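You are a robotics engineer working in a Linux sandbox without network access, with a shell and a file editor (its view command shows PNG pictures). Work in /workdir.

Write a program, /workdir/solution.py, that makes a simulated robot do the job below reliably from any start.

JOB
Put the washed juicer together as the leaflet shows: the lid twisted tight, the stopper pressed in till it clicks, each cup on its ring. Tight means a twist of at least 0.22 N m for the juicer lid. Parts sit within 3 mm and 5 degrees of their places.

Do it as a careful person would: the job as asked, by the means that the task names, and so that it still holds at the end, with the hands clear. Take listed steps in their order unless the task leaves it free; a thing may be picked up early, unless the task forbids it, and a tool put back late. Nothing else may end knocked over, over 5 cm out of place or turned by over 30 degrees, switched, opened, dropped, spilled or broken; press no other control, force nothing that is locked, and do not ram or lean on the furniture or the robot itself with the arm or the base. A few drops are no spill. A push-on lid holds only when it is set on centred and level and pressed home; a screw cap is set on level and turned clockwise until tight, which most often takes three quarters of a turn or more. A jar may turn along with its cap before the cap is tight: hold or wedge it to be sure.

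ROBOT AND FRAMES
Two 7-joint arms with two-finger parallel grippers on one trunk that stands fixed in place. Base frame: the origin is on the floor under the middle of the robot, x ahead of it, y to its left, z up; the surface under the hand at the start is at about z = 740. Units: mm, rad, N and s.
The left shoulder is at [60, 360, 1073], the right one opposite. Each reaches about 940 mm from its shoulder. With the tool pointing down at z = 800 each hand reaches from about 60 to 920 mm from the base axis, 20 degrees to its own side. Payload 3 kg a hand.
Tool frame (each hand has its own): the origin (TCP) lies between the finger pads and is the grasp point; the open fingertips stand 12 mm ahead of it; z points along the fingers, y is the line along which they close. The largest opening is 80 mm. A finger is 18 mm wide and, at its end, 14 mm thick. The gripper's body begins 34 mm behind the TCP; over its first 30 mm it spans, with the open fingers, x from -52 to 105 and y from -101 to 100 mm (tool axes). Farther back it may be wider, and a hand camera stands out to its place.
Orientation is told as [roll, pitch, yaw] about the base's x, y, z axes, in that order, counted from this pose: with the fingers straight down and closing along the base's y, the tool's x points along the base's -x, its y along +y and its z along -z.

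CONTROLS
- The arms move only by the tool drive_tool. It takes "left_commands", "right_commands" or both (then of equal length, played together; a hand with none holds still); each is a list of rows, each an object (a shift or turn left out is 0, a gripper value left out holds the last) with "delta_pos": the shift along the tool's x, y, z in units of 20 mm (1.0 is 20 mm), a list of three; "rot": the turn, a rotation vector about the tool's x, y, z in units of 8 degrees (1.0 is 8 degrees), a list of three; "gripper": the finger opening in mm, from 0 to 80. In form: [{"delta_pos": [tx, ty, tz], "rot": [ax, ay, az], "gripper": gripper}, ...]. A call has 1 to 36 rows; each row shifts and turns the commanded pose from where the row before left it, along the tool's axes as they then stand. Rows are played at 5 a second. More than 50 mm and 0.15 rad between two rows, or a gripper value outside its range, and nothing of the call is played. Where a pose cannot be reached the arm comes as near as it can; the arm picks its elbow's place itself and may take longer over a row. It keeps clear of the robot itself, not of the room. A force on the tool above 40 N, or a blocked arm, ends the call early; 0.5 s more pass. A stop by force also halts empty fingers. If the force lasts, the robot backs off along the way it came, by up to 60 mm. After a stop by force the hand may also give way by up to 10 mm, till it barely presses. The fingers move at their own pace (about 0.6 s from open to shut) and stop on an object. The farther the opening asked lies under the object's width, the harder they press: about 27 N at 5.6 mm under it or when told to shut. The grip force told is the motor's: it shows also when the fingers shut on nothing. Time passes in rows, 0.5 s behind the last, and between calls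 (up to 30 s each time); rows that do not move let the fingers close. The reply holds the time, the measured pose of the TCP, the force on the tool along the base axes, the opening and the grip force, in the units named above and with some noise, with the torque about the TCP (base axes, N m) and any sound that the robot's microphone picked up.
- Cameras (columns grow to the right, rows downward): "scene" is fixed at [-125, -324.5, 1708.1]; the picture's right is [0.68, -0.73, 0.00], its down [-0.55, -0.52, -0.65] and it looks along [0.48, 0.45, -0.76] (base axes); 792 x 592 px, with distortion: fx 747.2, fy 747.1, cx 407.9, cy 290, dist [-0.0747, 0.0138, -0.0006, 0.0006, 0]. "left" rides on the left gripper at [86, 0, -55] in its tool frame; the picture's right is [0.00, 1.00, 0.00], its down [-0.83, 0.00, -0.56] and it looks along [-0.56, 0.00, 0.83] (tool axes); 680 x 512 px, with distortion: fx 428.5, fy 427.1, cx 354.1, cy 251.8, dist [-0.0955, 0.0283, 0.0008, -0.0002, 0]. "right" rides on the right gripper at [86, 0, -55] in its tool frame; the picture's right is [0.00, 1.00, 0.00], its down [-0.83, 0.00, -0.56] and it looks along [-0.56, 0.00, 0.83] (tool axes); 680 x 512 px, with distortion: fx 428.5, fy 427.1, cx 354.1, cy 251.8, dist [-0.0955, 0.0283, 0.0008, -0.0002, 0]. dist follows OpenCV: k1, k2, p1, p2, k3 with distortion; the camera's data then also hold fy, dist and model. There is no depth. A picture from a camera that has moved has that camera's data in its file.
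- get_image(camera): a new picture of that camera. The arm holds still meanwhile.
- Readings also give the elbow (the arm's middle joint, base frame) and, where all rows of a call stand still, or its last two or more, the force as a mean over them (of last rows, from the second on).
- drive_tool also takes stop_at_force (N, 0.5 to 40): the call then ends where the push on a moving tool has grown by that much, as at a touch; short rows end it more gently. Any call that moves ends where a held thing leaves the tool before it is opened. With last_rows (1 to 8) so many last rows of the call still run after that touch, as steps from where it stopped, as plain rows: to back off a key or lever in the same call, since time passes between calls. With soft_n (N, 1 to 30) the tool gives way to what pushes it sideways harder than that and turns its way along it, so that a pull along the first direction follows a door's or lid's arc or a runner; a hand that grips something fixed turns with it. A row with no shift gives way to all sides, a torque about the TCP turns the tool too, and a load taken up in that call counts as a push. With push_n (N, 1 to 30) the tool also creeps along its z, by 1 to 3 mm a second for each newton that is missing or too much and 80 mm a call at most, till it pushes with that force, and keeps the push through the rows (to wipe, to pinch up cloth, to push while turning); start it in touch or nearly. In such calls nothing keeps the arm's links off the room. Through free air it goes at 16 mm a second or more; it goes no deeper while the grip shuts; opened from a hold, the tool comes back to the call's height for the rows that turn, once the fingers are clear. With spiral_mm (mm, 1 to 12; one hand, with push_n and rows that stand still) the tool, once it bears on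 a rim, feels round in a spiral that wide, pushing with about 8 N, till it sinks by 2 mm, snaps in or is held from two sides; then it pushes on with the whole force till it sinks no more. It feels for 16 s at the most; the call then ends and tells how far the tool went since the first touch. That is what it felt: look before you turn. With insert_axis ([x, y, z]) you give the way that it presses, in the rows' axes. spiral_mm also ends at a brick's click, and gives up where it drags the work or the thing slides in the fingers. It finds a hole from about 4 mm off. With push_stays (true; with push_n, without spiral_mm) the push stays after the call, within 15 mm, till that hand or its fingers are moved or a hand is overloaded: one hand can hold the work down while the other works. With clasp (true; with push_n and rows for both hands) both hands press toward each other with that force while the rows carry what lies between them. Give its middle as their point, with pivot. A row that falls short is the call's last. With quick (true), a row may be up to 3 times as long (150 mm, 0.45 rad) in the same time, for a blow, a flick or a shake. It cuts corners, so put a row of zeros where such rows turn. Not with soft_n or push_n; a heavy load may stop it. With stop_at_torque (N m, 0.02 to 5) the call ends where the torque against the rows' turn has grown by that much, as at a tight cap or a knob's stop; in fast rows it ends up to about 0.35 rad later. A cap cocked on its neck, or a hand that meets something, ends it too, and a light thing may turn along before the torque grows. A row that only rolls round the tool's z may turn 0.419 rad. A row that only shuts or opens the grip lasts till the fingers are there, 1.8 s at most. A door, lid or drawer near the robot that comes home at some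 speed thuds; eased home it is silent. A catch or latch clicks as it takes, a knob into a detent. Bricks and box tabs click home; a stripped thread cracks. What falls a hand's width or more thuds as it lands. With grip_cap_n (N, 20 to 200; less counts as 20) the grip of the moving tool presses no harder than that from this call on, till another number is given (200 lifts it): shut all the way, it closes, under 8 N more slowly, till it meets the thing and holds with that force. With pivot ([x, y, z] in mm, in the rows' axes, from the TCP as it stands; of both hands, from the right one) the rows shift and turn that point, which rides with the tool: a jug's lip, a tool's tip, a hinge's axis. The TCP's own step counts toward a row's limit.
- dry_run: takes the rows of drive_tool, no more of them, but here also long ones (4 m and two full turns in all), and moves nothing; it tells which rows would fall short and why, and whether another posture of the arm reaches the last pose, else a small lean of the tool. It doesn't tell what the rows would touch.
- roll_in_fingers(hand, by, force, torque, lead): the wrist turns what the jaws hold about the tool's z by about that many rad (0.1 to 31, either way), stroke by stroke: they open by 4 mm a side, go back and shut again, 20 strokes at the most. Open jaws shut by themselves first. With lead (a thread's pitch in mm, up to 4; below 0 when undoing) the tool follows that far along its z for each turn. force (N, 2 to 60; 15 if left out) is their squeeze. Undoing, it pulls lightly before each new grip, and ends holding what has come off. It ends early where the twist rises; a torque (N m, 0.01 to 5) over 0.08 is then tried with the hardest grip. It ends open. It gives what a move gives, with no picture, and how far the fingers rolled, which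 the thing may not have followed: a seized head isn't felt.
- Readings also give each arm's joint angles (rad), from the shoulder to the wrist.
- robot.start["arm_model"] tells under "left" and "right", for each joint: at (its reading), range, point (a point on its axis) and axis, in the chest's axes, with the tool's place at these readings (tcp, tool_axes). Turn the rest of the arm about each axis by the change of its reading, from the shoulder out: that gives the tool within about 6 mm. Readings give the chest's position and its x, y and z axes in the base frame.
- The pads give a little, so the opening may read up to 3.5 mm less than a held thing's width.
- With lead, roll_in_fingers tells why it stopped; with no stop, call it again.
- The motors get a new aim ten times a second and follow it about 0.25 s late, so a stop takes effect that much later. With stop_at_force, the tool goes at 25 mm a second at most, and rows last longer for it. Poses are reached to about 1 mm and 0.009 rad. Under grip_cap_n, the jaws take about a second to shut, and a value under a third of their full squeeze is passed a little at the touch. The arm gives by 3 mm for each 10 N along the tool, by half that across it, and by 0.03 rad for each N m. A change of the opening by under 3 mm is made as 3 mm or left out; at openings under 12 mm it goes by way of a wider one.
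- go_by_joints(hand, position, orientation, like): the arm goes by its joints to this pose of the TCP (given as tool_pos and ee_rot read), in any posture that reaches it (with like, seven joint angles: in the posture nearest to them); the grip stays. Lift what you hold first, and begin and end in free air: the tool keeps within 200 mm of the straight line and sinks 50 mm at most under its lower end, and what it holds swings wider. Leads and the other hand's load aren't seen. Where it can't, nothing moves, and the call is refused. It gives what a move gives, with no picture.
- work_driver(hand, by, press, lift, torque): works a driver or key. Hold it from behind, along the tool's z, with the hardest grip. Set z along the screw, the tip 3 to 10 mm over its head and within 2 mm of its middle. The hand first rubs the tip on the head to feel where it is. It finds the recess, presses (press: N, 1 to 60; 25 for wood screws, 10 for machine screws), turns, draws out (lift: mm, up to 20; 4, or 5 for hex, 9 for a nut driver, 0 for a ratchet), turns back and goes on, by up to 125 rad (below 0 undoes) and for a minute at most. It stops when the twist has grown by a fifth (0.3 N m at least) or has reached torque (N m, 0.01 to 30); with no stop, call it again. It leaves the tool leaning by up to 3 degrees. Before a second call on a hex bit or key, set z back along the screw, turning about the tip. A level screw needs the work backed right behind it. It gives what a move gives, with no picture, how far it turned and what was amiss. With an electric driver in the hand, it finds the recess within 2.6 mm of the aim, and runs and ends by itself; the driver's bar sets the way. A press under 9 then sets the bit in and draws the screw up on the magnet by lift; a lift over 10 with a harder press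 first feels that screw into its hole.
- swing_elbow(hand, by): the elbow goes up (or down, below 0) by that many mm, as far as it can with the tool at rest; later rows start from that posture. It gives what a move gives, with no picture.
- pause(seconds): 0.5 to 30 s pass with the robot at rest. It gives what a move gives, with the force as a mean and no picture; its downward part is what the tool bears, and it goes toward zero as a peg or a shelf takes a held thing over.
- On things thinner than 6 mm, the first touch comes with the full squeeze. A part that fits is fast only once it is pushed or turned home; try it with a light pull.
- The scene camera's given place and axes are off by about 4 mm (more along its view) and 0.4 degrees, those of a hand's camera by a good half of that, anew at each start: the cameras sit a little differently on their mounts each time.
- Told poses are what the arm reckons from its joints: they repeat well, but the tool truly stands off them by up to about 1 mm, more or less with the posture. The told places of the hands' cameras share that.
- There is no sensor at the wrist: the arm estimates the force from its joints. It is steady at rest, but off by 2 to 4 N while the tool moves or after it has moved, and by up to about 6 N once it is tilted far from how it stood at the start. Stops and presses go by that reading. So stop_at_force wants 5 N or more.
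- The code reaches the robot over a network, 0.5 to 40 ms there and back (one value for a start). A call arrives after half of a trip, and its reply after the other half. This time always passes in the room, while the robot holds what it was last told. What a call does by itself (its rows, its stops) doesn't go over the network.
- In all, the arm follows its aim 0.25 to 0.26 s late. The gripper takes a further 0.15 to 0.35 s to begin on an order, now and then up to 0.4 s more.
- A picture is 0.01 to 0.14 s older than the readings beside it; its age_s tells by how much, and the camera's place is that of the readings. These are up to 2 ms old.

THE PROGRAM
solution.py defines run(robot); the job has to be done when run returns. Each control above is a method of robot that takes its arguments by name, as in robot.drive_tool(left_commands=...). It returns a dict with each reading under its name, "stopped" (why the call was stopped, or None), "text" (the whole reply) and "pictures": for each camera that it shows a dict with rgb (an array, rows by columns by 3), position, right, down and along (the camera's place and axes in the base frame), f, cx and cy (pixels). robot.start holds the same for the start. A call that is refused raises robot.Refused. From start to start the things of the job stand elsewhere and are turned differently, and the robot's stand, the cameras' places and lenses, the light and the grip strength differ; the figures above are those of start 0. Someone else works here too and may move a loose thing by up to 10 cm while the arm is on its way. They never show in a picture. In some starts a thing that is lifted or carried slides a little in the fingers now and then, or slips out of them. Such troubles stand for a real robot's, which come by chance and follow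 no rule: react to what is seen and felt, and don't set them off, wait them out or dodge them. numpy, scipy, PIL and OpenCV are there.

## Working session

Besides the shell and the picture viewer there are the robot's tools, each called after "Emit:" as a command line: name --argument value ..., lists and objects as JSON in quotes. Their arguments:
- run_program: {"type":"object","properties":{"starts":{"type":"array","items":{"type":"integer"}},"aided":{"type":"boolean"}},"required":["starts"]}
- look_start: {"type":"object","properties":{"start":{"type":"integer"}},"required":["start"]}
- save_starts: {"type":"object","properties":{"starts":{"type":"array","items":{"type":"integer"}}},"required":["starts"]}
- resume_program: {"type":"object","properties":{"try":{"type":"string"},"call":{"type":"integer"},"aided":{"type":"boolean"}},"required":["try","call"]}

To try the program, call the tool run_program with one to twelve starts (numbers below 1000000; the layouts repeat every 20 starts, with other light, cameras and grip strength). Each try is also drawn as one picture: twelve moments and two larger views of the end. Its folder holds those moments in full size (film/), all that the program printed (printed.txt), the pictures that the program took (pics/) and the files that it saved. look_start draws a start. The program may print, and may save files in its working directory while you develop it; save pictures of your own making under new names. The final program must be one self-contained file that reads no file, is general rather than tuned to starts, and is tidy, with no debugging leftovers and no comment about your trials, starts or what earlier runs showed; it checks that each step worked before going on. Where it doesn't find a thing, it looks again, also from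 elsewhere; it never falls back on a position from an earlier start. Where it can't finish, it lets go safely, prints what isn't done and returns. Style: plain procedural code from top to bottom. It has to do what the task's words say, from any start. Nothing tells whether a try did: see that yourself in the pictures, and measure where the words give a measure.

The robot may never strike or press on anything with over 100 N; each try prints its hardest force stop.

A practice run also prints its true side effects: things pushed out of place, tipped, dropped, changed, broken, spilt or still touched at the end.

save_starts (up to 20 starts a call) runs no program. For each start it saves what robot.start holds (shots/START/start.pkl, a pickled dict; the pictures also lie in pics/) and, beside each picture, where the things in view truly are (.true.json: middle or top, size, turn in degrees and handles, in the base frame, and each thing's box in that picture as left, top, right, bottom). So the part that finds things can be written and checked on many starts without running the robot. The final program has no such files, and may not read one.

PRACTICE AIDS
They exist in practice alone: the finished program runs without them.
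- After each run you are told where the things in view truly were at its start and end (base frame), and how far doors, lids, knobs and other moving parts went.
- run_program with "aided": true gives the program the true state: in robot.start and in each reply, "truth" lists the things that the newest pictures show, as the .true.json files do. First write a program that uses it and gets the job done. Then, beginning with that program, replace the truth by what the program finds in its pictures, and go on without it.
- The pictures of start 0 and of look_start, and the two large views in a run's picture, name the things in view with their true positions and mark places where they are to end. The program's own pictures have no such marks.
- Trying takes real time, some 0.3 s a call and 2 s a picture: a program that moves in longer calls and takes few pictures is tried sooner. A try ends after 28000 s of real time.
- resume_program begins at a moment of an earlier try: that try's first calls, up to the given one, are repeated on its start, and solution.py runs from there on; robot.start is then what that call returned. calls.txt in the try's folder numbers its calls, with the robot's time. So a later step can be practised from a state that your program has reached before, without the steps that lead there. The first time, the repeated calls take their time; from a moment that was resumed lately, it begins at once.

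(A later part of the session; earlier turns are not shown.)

```bash
cd /workdir; ls; ls dev runs; cat dev/lib1.py; cat dev/e7.py
```

```text
dev
dump.py
dump2.py
pics
runs
shots
solution.py
start0
dev:
bundle.py
e1.py
e2.py
e3.py
e4.py
e5.py
e6.py
e7.py
lib0.py
lib1.py
m1.py
m2.py
m3.py
m4.py
m5.py
m6.py
meas.py
mk.py
mount0.pkl

runs:
002_start3
003_start0
004_start0
005_start0
006_start0
007_start0
008_start0
009_start20
009_start21
009_start22
009_start23
import numpy as np, cv2, pickle
from scipy.spatial.transform import Rotation as Rot
R0 = np.diag([-1.0, 1.0, -1.0])
S = {'cmd': {}}
D = np.radians
def ori(yaw=0.0, pitch=0.0, roll=0.0):
    return Rot.from_euler('xyz', [roll, pitch, yaw]).as_matrix() @ R0
def begin(robot):
    S['robot'] = robot; S['r'] = robot.start; S['T'] = {}
    if 'left_tool_pos' not in robot.start: S['r'] = robot.pause(seconds=0.5)
    for h in ('left', 'right'): S['cmd'][h] = pose(h)
    note(robot.start)
def note(r):
    if 'left_tool_pos' in r: S['r'] = r
    for t in r.get('truth') or []: S['T'][t['name']] = t
    return r
def pose(h):
    r = S['r']
    return np.array(r[h + '_tool_pos'], float), Rot.from_euler('xyz', r[h + '_ee_rot']).as_matrix() @ R0
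def rows_to(p0, Ra, p1, Rb, step=45.0, ang=0.14, grip=None):
    rv = Rot.from_matrix(Ra.T @ Rb).as_rotvec()
    n = int(max(1, np.ceil(np.linalg.norm(p1 - p0) / step), np.ceil(np.linalg.norm(rv) / ang)))
    rows = []
    R = Ra
    for i in range(n):
        row = {'delta_pos': (R.T @ (p1 - p0) / n / 20).tolist(), 'rot': (np.degrees(rv / n) / 8).tolist()}
        if grip is not None: row['gripper'] = grip
        rows.append(row)
        R = R @ Rot.from_rotvec(rv / n).as_matrix()
    return rows
def extra(r):
    return ' | '.join(l for l in r['text'].split('\n') if not l.startswith(('time', 'left_', 'right_', 'chest', 'left joints', 'right joints', 'truth')))
def show(h, r, tag, p=None, R=None):
    p1, R1 = pose(h)
    e = '' if p is None else 'err %s %s' % (np.round(p1 - p, 1), np.round(1000 * Rot.from_matrix(R1 @ R.T).as_rotvec()).astype(int))
    print(tag, h[0], p1, e, 'F', r[h + '_ft_force'], 'T', r[h + '_wrist_torque'], 'w', r[h + '_grip_width'], r[h + '_finger_force'], 't', r['time'], extra(r))
def move(h, p, R=None, step=45.0, grip=None, ang=0.14, still=0, tag='move', **kw):
    p0, Ra = S['cmd'][h]
    if R is None: R = Ra
    p = np.array(p, float)
    rows = rows_to(p0, Ra, p, R, step, ang, grip=grip) + [{}] * still
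    for i in range(0, len(rows), 36):
        r = note(S['robot'].drive_tool(**{h + '_commands': rows[i:i + 36]}, **kw))
        if r['stopped']: break
    S['cmd'][h] = (p, R)
    if r['stopped'] or 'push_n' in kw or 'soft_n' in kw or 'commanded pose' in r['text']: S['cmd'][h] = pose(h)
    show(h, r, tag, p, R)
    return r
def rel(h, d, **kw):
    return move(h, S['cmd'][h][0] + d, **kw)
def grip(h, w, **kw):
    r = note(S['robot'].drive_tool(**{h + '_commands': [{'gripper': w}]}, **kw)); show(h, r, 'grip'); return r
def snap(cam, name):
    r = note(S['robot'].get_image(camera=cam))
    pic = r['pictures'][cam]
    cv2.imwrite(name + '.png', pic['rgb'][:, :, ::-1])
    pickle.dump({'pic': pic, 'truth': r.get('truth'), 'r': {k: v for k, v in S['r'].items() if k != 'pictures'}}, open(name + '.pkl', 'wb'))
    return pic
def truth(*names):
    for n in names: t = S['T'][n]; print('   TRUE', n, t['centre'], t['yaw'], t['tilt'], t['foot_top_z'])
def at(n): return np.array(S['T'][n]['centre'][:2] + [0.0])
CAM = np.array([86.0, 0, -55]); LOOK = np.array([-0.5618, 0, 0.8273])
Z = np.array([0, 0, 1.0])
def aim(target, dist, yaw, elev):
    R = ori(D(yaw), D(elev) - np.arctan2(0.8273, 0.5618))
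    c = np.array(target, float) - dist * (R @ LOOK)
    return c - R @ CAM, R
def fetch(h, watch, name, tag, off, tcp, yaw, w, M, zc, cap=None):
    """pick by truth, carry over M to height zc of TCP, correct by truth"""
    R = ori(D(yaw)); u = R[:, 1]
    p = S['cmd'][h][0]
    move(h, [p[0], p[1], max(p[2], 1000)])
    P = at(name)
    move(h, P + u * off + Z * 1000, R, grip=w)
    move(h, P + u * off + Z * (740 + tcp + 45)); snap(h, tag + '_a'); truth(name)
    P = at(name)
    move(h, P + u * off + Z * (740 + tcp + 20))
    move(h, P + u * off + Z * (740 + tcp), step=10)
    grip(h, 0)
    rel(h, Z * 40, step=15); snap(h, tag + '_b'); truth(name)
    p = S['cmd'][h][0]
    move(h, [p[0], p[1], zc + 20])
    move(h, M + u * off + Z * (zc + 20))
    move(h, M + u * off + Z * zc); snap(h, tag + '_c'); truth(name)
    rel(h, M - at(name)); snap(watch, tag + '_d'); truth(name)
def spin(h, deg, n, tag='spin', still=0, **kw):
    r = note(S['robot'].drive_tool(**{h + '_commands': [{'rot': [0, 0, deg / n / 8]}] * n + [{}] * still}, **kw))
    S['cmd'][h] = (pose(h)[0], S['cmd'][h][1] @ Rot.from_rotvec([0, 0, D(deg)]).as_matrix() if not r['stopped'] else pose(h)[1])
    show(h, r, tag + ' yaw %.1f' % np.degrees(r[h + '_ee_rot'][2])); return r
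def az(d): return np.array([np.cos(D(d)), np.sin(D(d)), 0])
def both(pl, Rl, pr, Rr):
    a = rows_to(*S['cmd']['left'], np.array(pl, float), Rl); b = rows_to(*S['cmd']['right'], np.array(pr, float), Rr)
    n = max(len(a), len(b)); a += [{}] * (n - len(a)); b += [{}] * (n - len(b))
    r = note(S['robot'].drive_tool(left_commands=a, right_commands=b))
    S['cmd']['left'] = (np.array(pl, float), Rl); S['cmd']['right'] = (np.array(pr, float), Rr)
    if extra(r): print(extra(r))
def run(robot):
    begin(robot)
    k = 0
    for x, pitch, yl, yr in [(640, 0, 340, -120), (640, 22, 340, -120), (450, 28, 340, -120), (450, 28, 120, -340), (640, 22, 120, -340), (640, 0, 120, -340)]:
        R = ori(0, D(pitch))
        both([x, yl, 1085], R, [x, yr, 1085], R)
        snap('left', 'sl%d' % k); snap('right', 'sr%d' % k); k += 1
    M = at('juicer motor')
    pickle.dump(S['T'], open('truth.pkl', 'wb'))
    both([450, 340, 1100], ori(), [400, -400, 1100], ori())
    for k, yaw in enumerate((55, -100)):
        p, R = aim(M + Z * 790, 300, yaw, 68)
        move('left', p, R); snap('left', 'cl%d' % k)
    both([400, 360, 1100], ori(), [450, -340, 1100], ori())
    for k, yaw in enumerate((-45, 100)):
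        p, R = aim(M + Z * 790, 300, yaw, 68)
        d = p - [60, -360, 0]; d[2] = 0; n = np.linalg.norm(d)
        p = p - d / n * max(0, n - 720)
        move('right', p, R); snap('right', 'cr%d' % k)
```

```bash
cd /workdir; cat dev/meas.py; cat dev/bundle.py; cat dev/mk.py
```

```text
import numpy as np, cv2, pickle
from scipy.spatial.transform import Rotation as Rot
from scipy.ndimage import map_coordinates
from scipy.optimize import least_squares
R0 = np.diag([-1.0, 1.0, -1.0])
def load(path):
    d=pickle.load(open(path+'.pkl','rb')); p=d['pic']
    c=dict(p); c['C']=np.array(p['position'],float); c['R']=np.array([p['right'],p['down'],p['along']],float)
    u,_,v=np.linalg.svd(c['R']); c['R']=u@v
    c['truth']={t['name']:t for t in (d['truth'] or [])}; c['r']=d['r']
    c['g']=cv2.GaussianBlur(p['rgb'].astype(np.float32),(0,0),0.8)
    return c
def corr(c,m):
    c=dict(c); c['C']=c['C']+c['R'].T@m[:3]; c['R']=Rot.from_rotvec(m[3:6]/1000).as_matrix()@c['R']; return c
def proj(c,P):
    q=(np.asarray(P,float)-c['C'])@c['R'].T
    x=q[...,0]/q[...,2]; y=q[...,1]/q[...,2]; k1,k2,p1,p2,k3=c['dist']; r2=x*x+y*y
    k=1+k1*r2+k2*r2*r2+k3*r2**3
    return np.stack([c['f']*(x*k+2*p1*x*y+p2*(r2+2*x*x))+c['cx'], c['fy']*(y*k+p1*(r2+2*y*y)+2*p2*x*y)+c['cy']],-1)
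def rect(c,O,A,B,a0,a1,b0,b1,s=5,gain=1.0,grid=10):
    a=np.arange(a0*s,a1*s+1)/s; b=np.arange(b1*s,b0*s-1,-1)/s
    P=np.asarray(O,float)+a[None,:,None]*np.asarray(A,float)+b[:,None,None]*np.asarray(B,float)
    uv=proj(c,P).astype(np.float32)
    im=cv2.remap(c['rgb'],uv[...,0],uv[...,1],cv2.INTER_CUBIC)
    im=(255*(im/255.)**(1/gain)).astype(np.uint8)[:,:,::-1].copy()
    ov=im.copy()
    for t in range(int(np.ceil(a0/grid))*grid,a1+1,grid):
        x=int((t-a0)*s); cv2.line(ov,(x,0),(x,im.shape[0]),(0,255,255),1); cv2.putText(im,str(t),(x+2,12),0,0.4,(0,255,255),1)
    for t in range(int(np.ceil(b0/grid))*grid,b1+1,grid):
        y=int((b1-t)*s); cv2.line(ov,(0,y),(im.shape[1],y),(0,255,255),1); cv2.putText(im,str(t),(2,y-2),0,0.4,(0,255,255),1)
    return cv2.addWeighted(im,0.75,ov,0.25,0)
def side(c,xy,z0,R,H,s=5,gain=1.5):
    d=np.array([xy[0],xy[1],0])-c['C']*[1,1,0]; d/=np.linalg.norm(d)
    return rect(c,[xy[0],xy[1],z0],[d[1],-d[0],0],[0,0,1],-R,R,H[0],H[1],s,gain)
def top(c,xy,z,R,yaw=-90,s=5,gain=1.5,Ry=None):
    a=np.radians(yaw); Ry=Ry or R
    return rect(c,[xy[0],xy[1],z],[np.cos(a),np.sin(a),0],[-np.sin(a),np.cos(a),0],-R,R,-Ry,Ry,s,gain)
def sheet(ims,name,W=1900):
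    rows=[];cur=[];w=0
    for i in ims:
        if w+i.shape[1]>W and cur: rows.append(cur);cur=[];w=0
        cur.append(i);w+=i.shape[1]
    rows.append(cur)
    W=max(sum(i.shape[1] for i in r) for r in rows)
    out=np.zeros((sum(max(i.shape[0] for i in r) for r in rows),W,3),np.uint8);y=0
    for r in rows:
        x=0
        for i in r: out[y:y+i.shape[0],x:x+i.shape[1]]=i;x+=i.shape[1]
        y+=max(i.shape[0] for i in r)
    cv2.imwrite('/workdir/pics/'+name+'.png',out)
from meas import *
def edge_search(c,uv,n,w,pol=0):
    s=np.arange(-w-1,w+1.01,0.5)
    Q=uv[:,None,:]+s[None,:,None]*n[:,None,:]
    I=cv2.remap(c['g'],Q[...,0].astype(np.float32),Q[...,1].astype(np.float32),cv2.INTER_CUBIC)
    if pol==2:
        L=I.sum(-1); G=np.maximum(2*L[:,2:-2]-L[:,4:]-L[:,:-4],0)/3
    else:
        G=np.linalg.norm(I[:,3:-1]-I[:,1:-3],axis=-1)
    s=s[2:-2]
    k=np.argmax(G*np.exp(-0.5*(s/(w*0.9))**2),1); k=np.clip(k,1,len(s)-2); i=np.arange(len(k))
    a,b,d=G[i,k-1],G[i,k],G[i,k+1]
    ok=(b>=a)&(b>=d)&(b>2.0)&(uv[:,0]>4)&(uv[:,0]<675)&(uv[:,1]>4)&(uv[:,1]<507)
    off=s[k]+0.5*np.clip(0.5*(a-d)/(a-2*b+d-1e-6),-1,1)
    return off,ok*np.minimum(b/8,1)
def circ(r,z,cx=0,cy=0,a0=0,a1=360,n=72):
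    a=np.radians(np.linspace(a0,a1,n,endpoint=False)+(a1-a0)/n/2)
    return np.stack([cx+r*np.cos(a),cy+r*np.sin(a),z+0*a],1),np.stack([-np.sin(a),np.cos(a),0*a],1)
def seg(A,B,n=12):
    A=np.array(A,float);B=np.array(B,float);t=np.linspace(.1,.9,n)[:,None]
    return A+t*(B-A),np.tile((B-A)/np.linalg.norm(B-A),(n,1))
def place(PT,x,y,yaw,z=740):
    R=Rot.from_euler('z',yaw,degrees=True).as_matrix(); return PT[0]@R.T+[x,y,z],PT[1]@R.T
def solve(V,fixed,feats,cams,widths=(5,4,3,2.5,2,2),prior={},draw=None,quiet=False):
    """feats: list of (camname, fn(V,cam)->(P,T), pol)"""
    names=[k for k in V if k not in fixed]
    def cc(V,n):
        h=cams[n]['hand']; return corr(cams[n],np.array([V[h+str(i)] for i in range(6)]))
    V0=dict(V)
    for w in widths:
        obs=[]
        C={n:cc(V,n) for n in cams}
        for n,fn,pol in feats:
            P,T=fn(V,C[n]); uv=proj(C[n],P); t=proj(C[n],P+T*.2)-uv; t/=np.linalg.norm(t,axis=1)[:,None]; nn=np.stack([-t[:,1],t[:,0]],1)
            off,wt=edge_search(C[n],uv,nn,w,pol); obs.append((uv+off[:,None]*nn,nn,wt))
        def res(x):
            W=dict(V); W.update(zip(names,x)); C={n:cc(W,n) for n in cams}
            r=[((proj(C[n],fn(W,C[n])[0])-o[0])*o[1]).sum(1)*o[2] for (n,fn,pol),o in zip(feats,obs)]
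            r.append(np.array([(W[k]-V0[k])/prior.get(k,10) for k in names]))
            return np.concatenate(r)
        s=least_squares(res,[V[k] for k in names],loss='soft_l1',f_scale=0.4,max_nfev=8)
        V.update(zip(names,s.x))
    if not quiet: print('rms',np.sqrt(np.mean(s.fun**2)).round(2),'med',np.median(np.abs(s.fun)).round(2),' '.join('%s=%.2f'%(k,V[k]) for k in names))
    if draw is not None:
        for n in cams:
            c=cc(V,n); pts=np.concatenate([proj(c,fn(V,c)[0]) for m,fn,pol in feats if m==n])
            lo=np.maximum(pts.min(0)-14,0).astype(int); hi=np.minimum(pts.max(0)+14,[680,512]).astype(int)
            k=min(3,480/max(hi-lo))
            im=cv2.resize((255*(c['rgb']/255.)**0.65).astype(np.uint8)[lo[1]:hi[1],lo[0]:hi[0],::-1],None,fx=k,fy=k,interpolation=cv2.INTER_CUBIC)
            for p in (pts-lo+.5)*k-.5: cv2.circle(im,(int(p[0]*8),int(p[1]*8)),7,(0,255,0),-1,cv2.LINE_AA,3)
            draw.append(im[::-1,::-1])
    return V
def rc(o,rk,zk,part='all'):
    def fn(V,c):
        x,y=V[o+'x'],V[o+'y']; a=np.degrees(np.arctan2(c['C'][1]-y,c['C'][0]-x)); a=np.round(a/15)*15 if 'az' not in c else c['az']
        r=V[rk] if isinstance(rk,str) else rk; z=V[zk] if isinstance(zk,str) else zk
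        a0,a1={'all':(0,360),'front':(a-65,a+65),'back':(a+130,a+230),'notback':(a-110,a+110)}[part]
        return circ(r,740+z,x,y,a0,a1,72 if part=='all' else 30)
    return fn
def getcams(D,names,hand,xy=None):
    C={}
    for n in names:
        C[n]=load(D+n); C[n]['hand']=hand
        if xy is not None: C[n]['az']=np.degrees(np.arctan2(C[n]['C'][1]-xy[1],C[n]['C'][0]-xy[0]))
    return C
import sys
from PIL import Image
def mk(names,out,cols=3,crop=None,scale=1,rot=180):
    ims=[]
    for n in names:
        im=Image.open(n if n.endswith('.png') else n+'.png').rotate(rot)
        if crop: im=im.crop(crop)
        if scale!=1: im=im.resize((int(im.width*scale),int(im.height*scale)),Image.LANCZOS)
        ims.append(im)
    w,h=ims[0].size
    im=Image.new('RGB',(w*cols,h*((len(names)+cols-1)//cols)))
    for k,i in enumerate(ims): im.paste(i,((k%cols)*w,(k//cols)*h))
    im.save('/workdir/pics/'+out+'.png')
```

Emit:
run_program --starts '[24,25,26,27,28,29,30,31]' --aided true

```text
start 24: the program ran to its end; ended at 34 s after 28 calls; force stops 0; side effects: none; picture: runs/010_start24/film.png
truly, at the start (base frame, mm): juicer motor middle [557.0, 13.0, 803.0], turned -91.0 degrees; juicer bowl middle [644.0, 291.0, 765.0], turned -80.0 degrees; shaft seal middle [343.0, -13.0, 746.0], turned -55.0 degrees; sweeper cage middle [499.0, 254.0, 767.0], turned 69.0 degrees; juice strainer middle [479.0, 406.0, 772.0], turned 130.0 degrees; juicer auger middle [413.0, -139.0, 777.0], turned -95.0 degrees; feed hopper middle [624.0, -441.0, 762.0], turned -54.0 degrees; food pusher middle [415.0, -221.0, 784.0], turned -75.0 degrees; pulp gate middle [441.0, 125.0, 756.0], turned 94.0 degrees; juice cup middle [792.0, 436.0, 778.0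], turned 165.0 degrees; pulp cup middle [450.0, -375.0, 778.0], turned 176.0 degrees; juicer lid middle [592.0, -271.0, 787.0], turned 84.0 degrees; spout stopper middle [595.0, -171.0, 752.0], turned 141.0 degrees; juicer leaflet middle [832.0, -55.0, 873.0], turned -78.0 degrees; stopper block middle [435.0, 0.0, 749.0], turned -90.0 degrees
truly, at the end (base frame, mm): juicer motor middle [557.0, 13.0, 803.0], turned -91.0 degrees; juicer bowl middle [644.0, 291.0, 765.0], turned -80.0 degrees; shaft seal middle [343.0, -13.0, 746.0], turned -55.0 degrees; sweeper cage middle [499.0, 254.0, 767.0], turned 69.0 degrees; juice strainer middle [479.0, 406.0, 772.0], turned 130.0 degrees; juicer auger middle [413.0, -139.0, 777.0], turned -95.0 degrees; feed hopper middle [624.0, -441.0, 762.0], turned -54.0 degrees; food pusher middle [415.0, -221.0, 784.0], turned -75.0 degrees; pulp gate middle [441.0, 125.0, 756.0], turned 94.0 degrees; juice cup middle [792.0, 436.0, 778.0], turned 165.0 degrees; pulp cup middle [450.0, -375.0, 778.0], turned 176.0 degrees; juicer lid middle [592.0, -271.0, 787.0], turned 84.0 degrees; spout stopper middle [595.0, -171.0, 752.0], turned 141.0 degrees; stopper block middle [435.0, 0.0, 749.0], turned -90.0 degrees; juicer leaflet middle [832.0, -55.0, 873.0], turned -78.0 degrees
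move l [534.7 -19.1 996.8] err [0.6 0.6 0.5] [-2  1 -2] F [0.1, -2.4, 1.2] T [0.11, -0.01, -0.18] w 80.0 0.0 t 18.1 
move l [564.7  52.1 995.8] err [ 0.8 -0.2 -0.5] [-4 -1  1] F [0.4, -0.4, 2.5] T [-0.36, -0.08, 0.1] w 80.0 0.0 t 23.5 
move r [529.1  40.2 996.1] err [ 0.3 -1.  -0.2] [-5  5 -2] F [-0.3, -0.3, 0.0] T [0.19, -0.08, -0.02] w 80.0 0.1 t 29.1 
move r [564.  -26.6 996.3] err [ 0.1 -0.3  0. ] [-4  0  2] F [1.6, 0.7, -1.2] T [-0.13, 0.12, 0.01] w 80.0 0.1 t 33.5

start 25: the program ran to its end; ended at 35 s after 28 calls; force stops 0; side effects: none; picture: runs/010_start25/film.png
truly, at the start (base frame, mm): juicer motor middle [626.0, -21.0, 803.0], turned -90.0 degrees; juicer bowl middle [716.0, 300.0, 765.0], turned -112.0 degrees; shaft seal middle [411.0, 142.0, 746.0], turned 143.0 degrees; sweeper cage middle [558.0, 257.0, 767.0], turned 99.0 degrees; juice strainer middle [500.0, 452.0, 772.0], turned -91.0 degrees; juicer auger middle [406.0, -13.0, 777.0], turned -141.0 degrees; feed hopper middle [618.0, -442.0, 762.0], turned 71.0 degrees; food pusher middle [392.0, -216.0, 784.0], turned -176.0 degrees; pulp gate middle [725.0, -10.0, 756.0], turned 26.0 degrees; juice cup middle [430.0, 265.0, 778.0], turned -53.0 degrees; pulp cup middle [536.0, -318.0, 778.0], turned 12.0 degrees; juicer lid middle [663.0, -265.0, 787.0], turned 80.0 degrees; spout stopper middle [474.0, 134.0, 752.0], turned 65.0 degrees; juicer leaflet middle [886.0, -73.0, 873.0], turned -83.0 degrees; stopper block middle [485.0, 0.0, 749.0], turned -90.0 degrees
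truly, at the end (base frame, mm): juicer motor middle [626.0, -21.0, 803.0], turned -90.0 degrees; juicer bowl middle [716.0, 300.0, 765.0], turned -112.0 degrees; shaft seal middle [411.0, 142.0, 746.0], turned 143.0 degrees; sweeper cage middle [558.0, 257.0, 767.0], turned 99.0 degrees; juice strainer middle [500.0, 452.0, 772.0], turned -91.0 degrees; juicer auger middle [406.0, -13.0, 777.0], turned -141.0 degrees; feed hopper middle [618.0, -442.0, 762.0], turned 71.0 degrees; food pusher middle [392.0, -216.0, 784.0], turned -176.0 degrees; pulp gate middle [725.0, -10.0, 756.0], turned 26.0 degrees; juice cup middle [430.0, 265.0, 778.0], turned -53.0 degrees; pulp cup middle [536.0, -318.0, 778.0], turned 12.0 degrees; juicer lid middle [663.0, -265.0, 787.0], turned 80.0 degrees; spout stopper middle [474.0, 134.0, 752.0], turned 65.0 degrees; stopper block middle [485.0, 0.0, 749.0], turned -90.0 degrees; juicer leaflet middle [886.0, -73.0, 873.0], turned -83.0 degrees
move l [603.5 -53.2 997.1] err [0.4 0.5 0.8] [-1  3  2] F [0.1, -0.1, 1.0] T [-0.17, -0.08, 0.16] w 80.0 0.1 t 18.0 
move l [633.4  18.5 995.9] err [ 0.5  0.2 -0.4] [ 1  3 -3] F [-0.8, 0.0, 1.0] T [-0.07, -0.1, 0.13] w 80.0 0.0 t 23.4 
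move r [597.2   5.7 997.1] err [-0.6 -1.5  0.8] [ 3 -2 -4] F [-0.5, -0.1, 1.0] T [0.21, -0.07, 0.11] w 80.0 0.0 t 29.8 
move r [632.9 -59.9 995.8] err [-0.   0.4 -0.5] [-3  2  1] F [-2.6, 0.1, -0.2] T [-0.01, -0.29, 0.1] w 80.0 0.2 t 35.0

start 26: the program ran to its end; ended at 36 s after 28 calls; force stops 0; side effects: none; picture: runs/010_start26/film.png
truly, at the start (base frame, mm): juicer motor middle [528.0, -15.0, 803.0], turned -89.0 degrees; juicer bowl middle [575.0, 342.0, 765.0], turned -94.0 degrees; shaft seal middle [311.0, 233.0, 746.0], turned -86.0 degrees; sweeper cage middle [348.0, 129.0, 767.0], turned 160.0 degrees; juice strainer middle [398.0, 384.0, 772.0], turned 111.0 degrees; juicer auger middle [387.0, -130.0, 777.0], turned 84.0 degrees; feed hopper middle [459.0, -422.0, 762.0], turned 94.0 degrees; food pusher middle [375.0, -231.0, 784.0], turned -73.0 degrees; pulp gate middle [630.0, -99.0, 756.0], turned -168.0 degrees; juice cup middle [608.0, 499.0, 778.0], turned -8.0 degrees; pulp cup middle [480.0, -236.0, 778.0], turned -57.0 degrees; juicer lid middle [597.0, -266.0, 787.0], turned 83.0 degrees; spout stopper middle [290.0, 2.0, 752.0], turned -96.0 degrees; stopper block middle [385.0, 0.0, 749.0], turned -90.0 degrees; juicer leaflet middle [772.0, 40.0, 873.0], turned -94.0 degrees
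truly, at the end (base frame, mm): juicer motor middle [528.0, -15.0, 803.0], turned -89.0 degrees; juicer bowl middle [575.0, 342.0, 765.0], turned -94.0 degrees; shaft seal middle [311.0, 233.0, 746.0], turned -86.0 degrees; sweeper cage middle [348.0, 129.0, 767.0], turned 160.0 degrees; juicer auger middle [387.0, -130.0, 777.0], turned 84.0 degrees; feed hopper middle [459.0, -422.0, 762.0], turned 94.0 degrees; food pusher middle [375.0, -231.0, 784.0], turned -73.0 degrees; pulp gate middle [630.0, -99.0, 756.0], turned -168.0 degrees; pulp cup middle [480.0, -236.0, 778.0], turned -57.0 degrees; juicer lid middle [597.0, -266.0, 787.0], turned 83.0 degrees; spout stopper middle [290.0, 2.0, 752.0], turned -96.0 degrees; stopper block middle [385.0, 0.0, 749.0], turned -90.0 degrees; juicer leaflet middle [772.0, 40.0, 873.0], turned -94.0 degrees
move l [506.3 -46.6 996.2] err [ 1.2  1.1 -0.1] [0 5 1] F [0.9, 1.2, -0.4] T [0.08, 0.27, -0.28] w 79.9 0.1 t 19.9 
move l [536.2  24.  996.1] err [ 1.3 -0.3 -0.2] [-1  2  2] F [-1.3, 1.5, 0.1] T [-0.05, -0.21, 0.0] w 79.9 0.1 t 25.3 
move r [499.6  13.5 995.8] err [-0.2  0.3 -0.5] [-1  2  0] F [-0.9, -0.7, 0.3] T [-0.03, 0.12, -0.03] w 79.9 0.1 t 30.9 
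move r [534.6 -54.4 996.3] err [-0.3 -0.1  0. ] [-2  5 -2] F [-2.2, 1.3, 0.3] T [0.0, -0.03, -0.07] w 79.9 0.1 t 36.1

start 27: the program ran to its end; ended at 33 s after 28 calls; force stops 0; side effects: none; picture: runs/010_start27/film.png
truly, at the start (base frame, mm): juicer motor middle [512.0, 45.0, 803.0], turned -92.0 degrees; juicer bowl middle [597.0, 325.0, 765.0], turned -112.0 degrees; shaft seal middle [334.0, -54.0, 746.0], turned -166.0 degrees; sweeper cage middle [343.0, 191.0, 767.0], turned -141.0 degrees; juice strainer middle [447.0, 358.0, 772.0], turned 84.0 degrees; juicer auger middle [320.0, -417.0, 777.0], turned 59.0 degrees; feed hopper middle [616.0, -390.0, 762.0], turned 175.0 degrees; food pusher middle [464.0, -340.0, 784.0], turned -124.0 degrees; pulp gate middle [388.0, -14.0, 756.0], turned 179.0 degrees; juice cup middle [418.0, 493.0, 778.0], turned 52.0 degrees; pulp cup middle [426.0, -224.0, 778.0], turned -53.0 degrees; juicer lid middle [555.0, -222.0, 787.0], turned 88.0 degrees; spout stopper middle [624.0, 18.0, 752.0], turned 166.0 degrees; juicer leaflet middle [768.0, -74.0, 873.0], turned -92.0 degrees; stopper block middle [385.0, 50.0, 749.0], turned -90.0 degrees
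truly, at the end (base frame, mm): juicer motor middle [512.0, 45.0, 803.0], turned -92.0 degrees; juicer bowl middle [597.0, 325.0, 765.0], turned -112.0 degrees; shaft seal middle [334.0, -54.0, 746.0], turned -166.0 degrees; sweeper cage middle [343.0, 191.0, 767.0], turned -141.0 degrees; juice strainer middle [447.0, 358.0, 772.0], turned 84.0 degrees; juicer auger middle [320.0, -417.0, 777.0], turned 59.0 degrees; feed hopper middle [616.0, -390.0, 762.0], turned 175.0 degrees; food pusher middle [464.0, -340.0, 784.0], turned -124.0 degrees; pulp gate middle [388.0, -14.0, 756.0], turned 179.0 degrees; juice cup middle [418.0, 493.0, 778.0], turned 52.0 degrees; pulp cup middle [426.0, -224.0, 778.0], turned -53.0 degrees; juicer lid middle [555.0, -222.0, 787.0], turned 88.0 degrees; spout stopper middle [624.0, 18.0, 752.0], turned 166.0 degrees; stopper block middle [385.0, 50.0, 749.0], turned -90.0 degrees; juicer leaflet middle [768.0, -74.0, 873.0], turned -92.0 degrees
move l [489.9  12.9 995.8] err [ 0.8  0.6 -0.5] [ 1 -1 -2] F [-1.0, 0.0, -0.6] T [-0.15, -0.19, -0.07] w 80.0 0.1 t 17.9 
move l [519.7  84.7 996.5] err [0.8 0.4 0.2] [ 2  0 -6] F [0.9, -0.3, 0.4] T [-0.08, -0.09, -0.05] w 80.0 0.1 t 23.2 
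move r [483.9  72.9 995.8] err [ 0.1 -0.3 -0.5] [-2  0 -3] F [-1.1, 0.3, 1.5] T [0.03, -0.23, 0.17] w 80.0 0.0 t 29.1 
move r [518.9   5.9 995.6] err [-0.   0.2 -0.7] [-3  3  5] F [-0.8, 0.8, -0.2] T [0.08, 0.05, 0.0] w 80.0 0.0 t 33.4

start 28: the program ran to its end; ended at 31 s after 28 calls; force stops 0; side effects: none; picture: runs/010_start28/film.png
truly, at the start (base frame, mm): juicer motor middle [655.0, 97.0, 803.0], turned -88.0 degrees; juicer bowl middle [821.0, 394.0, 765.0], turned 0.0 degrees; shaft seal middle [479.0, 172.0, 746.0], turned -111.0 degrees; sweeper cage middle [538.0, 336.0, 767.0], turned -156.0 degrees; juice strainer middle [409.0, 536.0, 772.0], turned 94.0 degrees; juicer auger middle [489.0, -51.0, 777.0], turned 144.0 degrees; feed hopper middle [671.0, -340.0, 762.0], turned -155.0 degrees; food pusher middle [531.0, -148.0, 784.0], turned -12.0 degrees; pulp gate middle [415.0, 186.0, 756.0], turned -77.0 degrees; juice cup middle [542.0, 490.0, 778.0], turned 154.0 degrees; pulp cup middle [512.0, -338.0, 778.0], turned 75.0 degrees; juicer lid middle [653.0, -164.0, 787.0], turned 78.0 degrees; spout stopper middle [539.0, 43.0, 752.0], turned -1.0 degrees; stopper block middle [485.0, 100.0, 749.0], turned -90.0 degrees
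truly, at the end (base frame, mm): juicer motor middle [655.0, 97.0, 803.0], turned -88.0 degrees; juicer bowl middle [821.0, 394.0, 765.0], turned 0.0 degrees; shaft seal middle [479.0, 172.0, 746.0], turned -111.0 degrees; sweeper cage middle [538.0, 336.0, 767.0], turned -156.0 degrees; juicer auger middle [489.0, -51.0, 777.0], turned 144.0 degrees; feed hopper middle [671.0, -340.0, 762.0], turned -155.0 degrees; food pusher middle [531.0, -148.0, 784.0], turned -12.0 degrees; pulp gate middle [415.0, 186.0, 756.0], turned -77.0 degrees; pulp cup middle [512.0, -338.0, 778.0], turned 75.0 degrees; juicer lid middle [653.0, -164.0, 787.0], turned 78.0 degrees; spout stopper middle [539.0, 43.0, 752.0], turned -1.0 degrees; juicer leaflet middle [906.0, 41.0, 873.0], turned -84.0 degrees; stopper block middle [485.0, 100.0, 749.0], turned -90.0 degrees
move l [632.9  62.8 996.1] err [ 0.8 -1.5 -0.2] [ 5  4 -1] F [0.1, 1.9, 0.7] T [-0.26, 0.06, -0.18] w 80.0 0.0 t 15.7 
move l [662.6 136.3 996.1] err [ 0.7 -0.  -0.2] [ 1  4 -1] F [0.7, 0.8, 0.0] T [-0.27, 0.05, -0.13] w 80.0 0.2 t 21.0 
move r [606.9 107.8 996.2] err [-0.  -0.5 -0.1] [-3  0 -1] F [1.2, -2.4, 1.2] T [-0.02, 0.0, -0.08] w 80.0 0.1 t 26.9 
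move r [651.5  49.8 996.9] err [-0.  -0.7  0.6] [-6  1  1] F [1.9, 1.9, 0.5] T [-0.27, 0.21, -0.04] w 80.0 0.0 t 31.2

start 29: the program ran to its end; ended at 32 s after 28 calls; force stops 0; side effects: none; picture: runs/010_start29/film.png
truly, at the start (base frame, mm): juicer motor middle [697.0, 72.0, 803.0], turned -76.0 degrees; juicer bowl middle [831.0, 360.0, 765.0], turned 114.0 degrees; shaft seal middle [468.0, 16.0, 746.0], turned -164.0 degrees; sweeper cage middle [568.0, 375.0, 767.0], turned 175.0 degrees; juice strainer middle [459.0, 152.0, 772.0], turned -151.0 degrees; juicer auger middle [536.0, -112.0, 777.0], turned -163.0 degrees; feed hopper middle [861.0, -345.0, 762.0], turned 118.0 degrees; food pusher middle [504.0, -245.0, 784.0], turned 131.0 degrees; pulp gate middle [544.0, 208.0, 756.0], turned 97.0 degrees; juice cup middle [644.0, 495.0, 778.0], turned 156.0 degrees; pulp cup middle [608.0, -332.0, 778.0], turned 34.0 degrees; juicer lid middle [678.0, -171.0, 787.0], turned 2.0 degrees; spout stopper middle [662.0, 264.0, 752.0], turned 1.0 degrees; stopper block middle [535.0, 50.0, 749.0], turned -90.0 degrees; juicer leaflet middle [924.0, 0.0, 873.0], turned -94.0 degrees
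truly, at the end (base frame, mm): juicer motor middle [697.0, 72.0, 803.0], turned -76.0 degrees; juicer bowl middle [831.0, 360.0, 765.0], turned 114.0 degrees; shaft seal middle [468.0, 16.0, 746.0], turned -164.0 degrees; sweeper cage middle [568.0, 375.0, 767.0], turned 175.0 degrees; juice strainer middle [459.0, 152.0, 772.0], turned -151.0 degrees; juicer auger middle [536.0, -112.0, 777.0], turned -163.0 degrees; feed hopper middle [861.0, -345.0, 762.0], turned 118.0 degrees; food pusher middle [504.0, -245.0, 784.0], turned 131.0 degrees; pulp gate middle [544.0, 208.0, 756.0], turned 97.0 degrees; juice cup middle [644.0, 495.0, 778.0], turned 156.0 degrees; pulp cup middle [608.0, -332.0, 778.0], turned 34.0 degrees; juicer lid middle [678.0, -171.0, 787.0], turned 2.0 degrees; spout stopper middle [662.0, 264.0, 752.0], turned 1.0 degrees; stopper block middle [535.0, 50.0, 749.0], turned -90.0 degrees; juicer leaflet middle [924.0, 0.0, 873.0], turned -94.0 degrees
move l [674.6  39.2 996.1] err [ 0.5 -0.1 -0.2] [1 3 1] F [2.4, 0.6, 0.0] T [-0.09, 0.38, -0.14] w 80.0 0.1 t 16.5 
move l [704.5 110.8 996.3] err [ 0.6 -0.5  0. ] [ 5  2 -8] F [0.6, 0.2, -0.8] T [0.04, 0.06, -0.02] w 80.0 0.0 t 21.0 
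move r [633.6  73.9 996.4] err [-0.7 -0.3  0.1] [-7  2 -5] F [0.3, -1.0, -0.1] T [0.08, 0.02, -0.14] w 80.0 0.0 t 27.6 
move r [674.7  14.5 996.1] err [-0.  -0.4 -0.2] [ 0 -2  8] F [0.3, -3.3, -0.4] T [0.34, 0.02, 0.01] w 80.0 0.0 t 32.0

start 30: the program ran to its end; ended at 36 s after 28 calls; force stops 0; side effects: none; picture: runs/010_start30/film.png
truly, at the start (base frame, mm): juicer motor middle [530.0, 7.0, 803.0], turned -89.0 degrees; juicer bowl middle [573.0, 289.0, 765.0], turned -87.0 degrees; shaft seal middle [311.0, 32.0, 746.0], turned 117.0 degrees; sweeper cage middle [337.0, 246.0, 767.0], turned 93.0 degrees; juice strainer middle [342.0, 380.0, 772.0], turned 44.0 degrees; juicer auger middle [348.0, -95.0, 777.0], turned 61.0 degrees; feed hopper middle [369.0, -196.0, 762.0], turned 178.0 degrees; food pusher middle [496.0, -426.0, 784.0], turned 33.0 degrees; pulp gate middle [636.0, 6.0, 756.0], turned -37.0 degrees; juice cup middle [527.0, 469.0, 778.0], turned -78.0 degrees; pulp cup middle [387.0, -446.0, 778.0], turned -82.0 degrees; juicer lid middle [514.0, -277.0, 787.0], turned 153.0 degrees; spout stopper middle [347.0, 85.0, 752.0], turned -12.0 degrees; stopper block middle [385.0, 0.0, 749.0], turned -90.0 degrees; juicer leaflet middle [767.0, 21.0, 873.0], turned -91.0 degrees
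truly, at the end (base frame, mm): juicer motor middle [530.0, 7.0, 803.0], turned -89.0 degrees; juicer bowl middle [573.0, 289.0, 765.0], turned -87.0 degrees; shaft seal middle [311.0, 32.0, 746.0], turned 117.0 degrees; sweeper cage middle [337.0, 246.0, 767.0], turned 93.0 degrees; juice strainer middle [342.0, 380.0, 772.0], turned 44.0 degrees; juicer auger middle [348.0, -95.0, 777.0], turned 61.0 degrees; feed hopper middle [369.0, -196.0, 762.0], turned 178.0 degrees; food pusher middle [496.0, -426.0, 784.0], turned 33.0 degrees; pulp gate middle [636.0, 6.0, 756.0], turned -37.0 degrees; juice cup middle [527.0, 469.0, 778.0], turned -78.0 degrees; pulp cup middle [387.0, -446.0, 778.0], turned -82.0 degrees; juicer lid middle [514.0, -277.0, 787.0], turned 153.0 degrees; spout stopper middle [347.0, 85.0, 752.0], turned -12.0 degrees; juicer leaflet middle [767.0, 21.0, 873.0], turned -91.0 degrees; stopper block middle [385.0, 0.0, 749.0], turned -90.0 degrees
move l [507.2 -25.5 997. ] err [0.1 0.2 0.7] [-2  1  0] F [1.2, 0.8, 0.4] T [-0.05, 0.0, 0.02] w 80.1 0.2 t 18.9 
move l [536.8  46.2 996.8] err [-0.1 -0.1  0.5] [ 3  1 -5] F [0.9, -1.6, 1.1] T [0.11, 0.01, 0.09] w 80.1 0.1 t 24.2 
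move r [503.   33.7 997.2] err [ 1.2 -1.5  0.9] [0 3 2] F [-0.3, 0.8, 1.6] T [-0.07, -0.06, 0.02] w 80.1 0.0 t 30.5 
move r [537.6 -33.2 996.9] err [ 0.7 -0.9  0.6] [-2 -5 -1] F [1.5, 1.4, 1.2] T [-0.11, 0.19, -0.06] w 80.1 0.0 t 35.6

start 31: the program ran to its end; ended at 32 s after 28 calls; force stops 0; side effects: none; picture: runs/010_start31/film.png
truly, at the start (base frame, mm): juicer motor middle [568.0, 36.0, 803.0], turned -91.0 degrees; juicer bowl middle [581.0, 318.0, 765.0], turned -72.0 degrees; shaft seal middle [372.0, 114.0, 746.0], turned 92.0 degrees; sweeper cage middle [395.0, 245.0, 767.0], turned -93.0 degrees; juice strainer middle [377.0, 491.0, 772.0], turned -93.0 degrees; juicer auger middle [370.0, -208.0, 777.0], turned 86.0 degrees; feed hopper middle [678.0, -346.0, 762.0], turned 167.0 degrees; food pusher middle [466.0, -181.0, 784.0], turned 32.0 degrees; pulp gate middle [665.0, 122.0, 756.0], turned -126.0 degrees; juice cup middle [497.0, 517.0, 778.0], turned 13.0 degrees; pulp cup middle [497.0, -353.0, 778.0], turned 30.0 degrees; juicer lid middle [619.0, -187.0, 787.0], turned -101.0 degrees; spout stopper middle [411.0, -33.0, 752.0], turned -171.0 degrees; stopper block middle [435.0, 50.0, 749.0], turned -90.0 degrees; juicer leaflet middle [813.0, 125.0, 873.0], turned -84.0 degrees
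truly, at the end (base frame, mm): juicer motor middle [568.0, 36.0, 803.0], turned -91.0 degrees; juicer bowl middle [581.0, 318.0, 765.0], turned -72.0 degrees; shaft seal middle [372.0, 114.0, 746.0], turned 92.0 degrees; sweeper cage middle [395.0, 245.0, 767.0], turned -93.0 degrees; juice strainer middle [377.0, 491.0, 772.0], turned -93.0 degrees; juicer auger middle [370.0, -208.0, 777.0], turned 86.0 degrees; feed hopper middle [678.0, -346.0, 762.0], turned 167.0 degrees; food pusher middle [466.0, -181.0, 784.0], turned 32.0 degrees; pulp gate middle [665.0, 122.0, 756.0], turned -126.0 degrees; juice cup middle [497.0, 517.0, 778.0], turned 13.0 degrees; pulp cup middle [497.0, -353.0, 778.0], turned 30.0 degrees; juicer lid middle [619.0, -187.0, 787.0], turned -101.0 degrees; spout stopper middle [411.0, -33.0, 752.0], turned -171.0 degrees; stopper block middle [435.0, 50.0, 749.0], turned -90.0 degrees; juicer leaflet middle [813.0, 125.0, 873.0], turned -84.0 degrees
move l [546.8   4.3 996.6] err [1.7 1.  0.3] [ 4 -3  2] F [-0.5, -1.5, 0.0] T [0.08, -0.07, -0.13] w 80.0 0.1 t 17.1 
move l [575.7  75.4 996.1] err [ 0.8  0.1 -0.2] [-2 -3  0] F [-1.2, -0.2, 0.7] T [0.03, -0.06, -0.12] w 80.0 0.1 t 22.4 
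move r [539.8  64.3 995.5] err [ 0.   0.1 -0.8] [-5  0 -3] F [1.2, -0.5, 0.0] T [0.04, 0.02, 0.09] w 80.0 0.1 t 28.1 
move r [574.6  -3.2 996.2] err [-0.3  0.1 -0.1] [-4  1  8] F [0.9, -0.2, -1.1] T [-0.09, 0.03, 0.12] w 80.0 0.2 t 32.4
```

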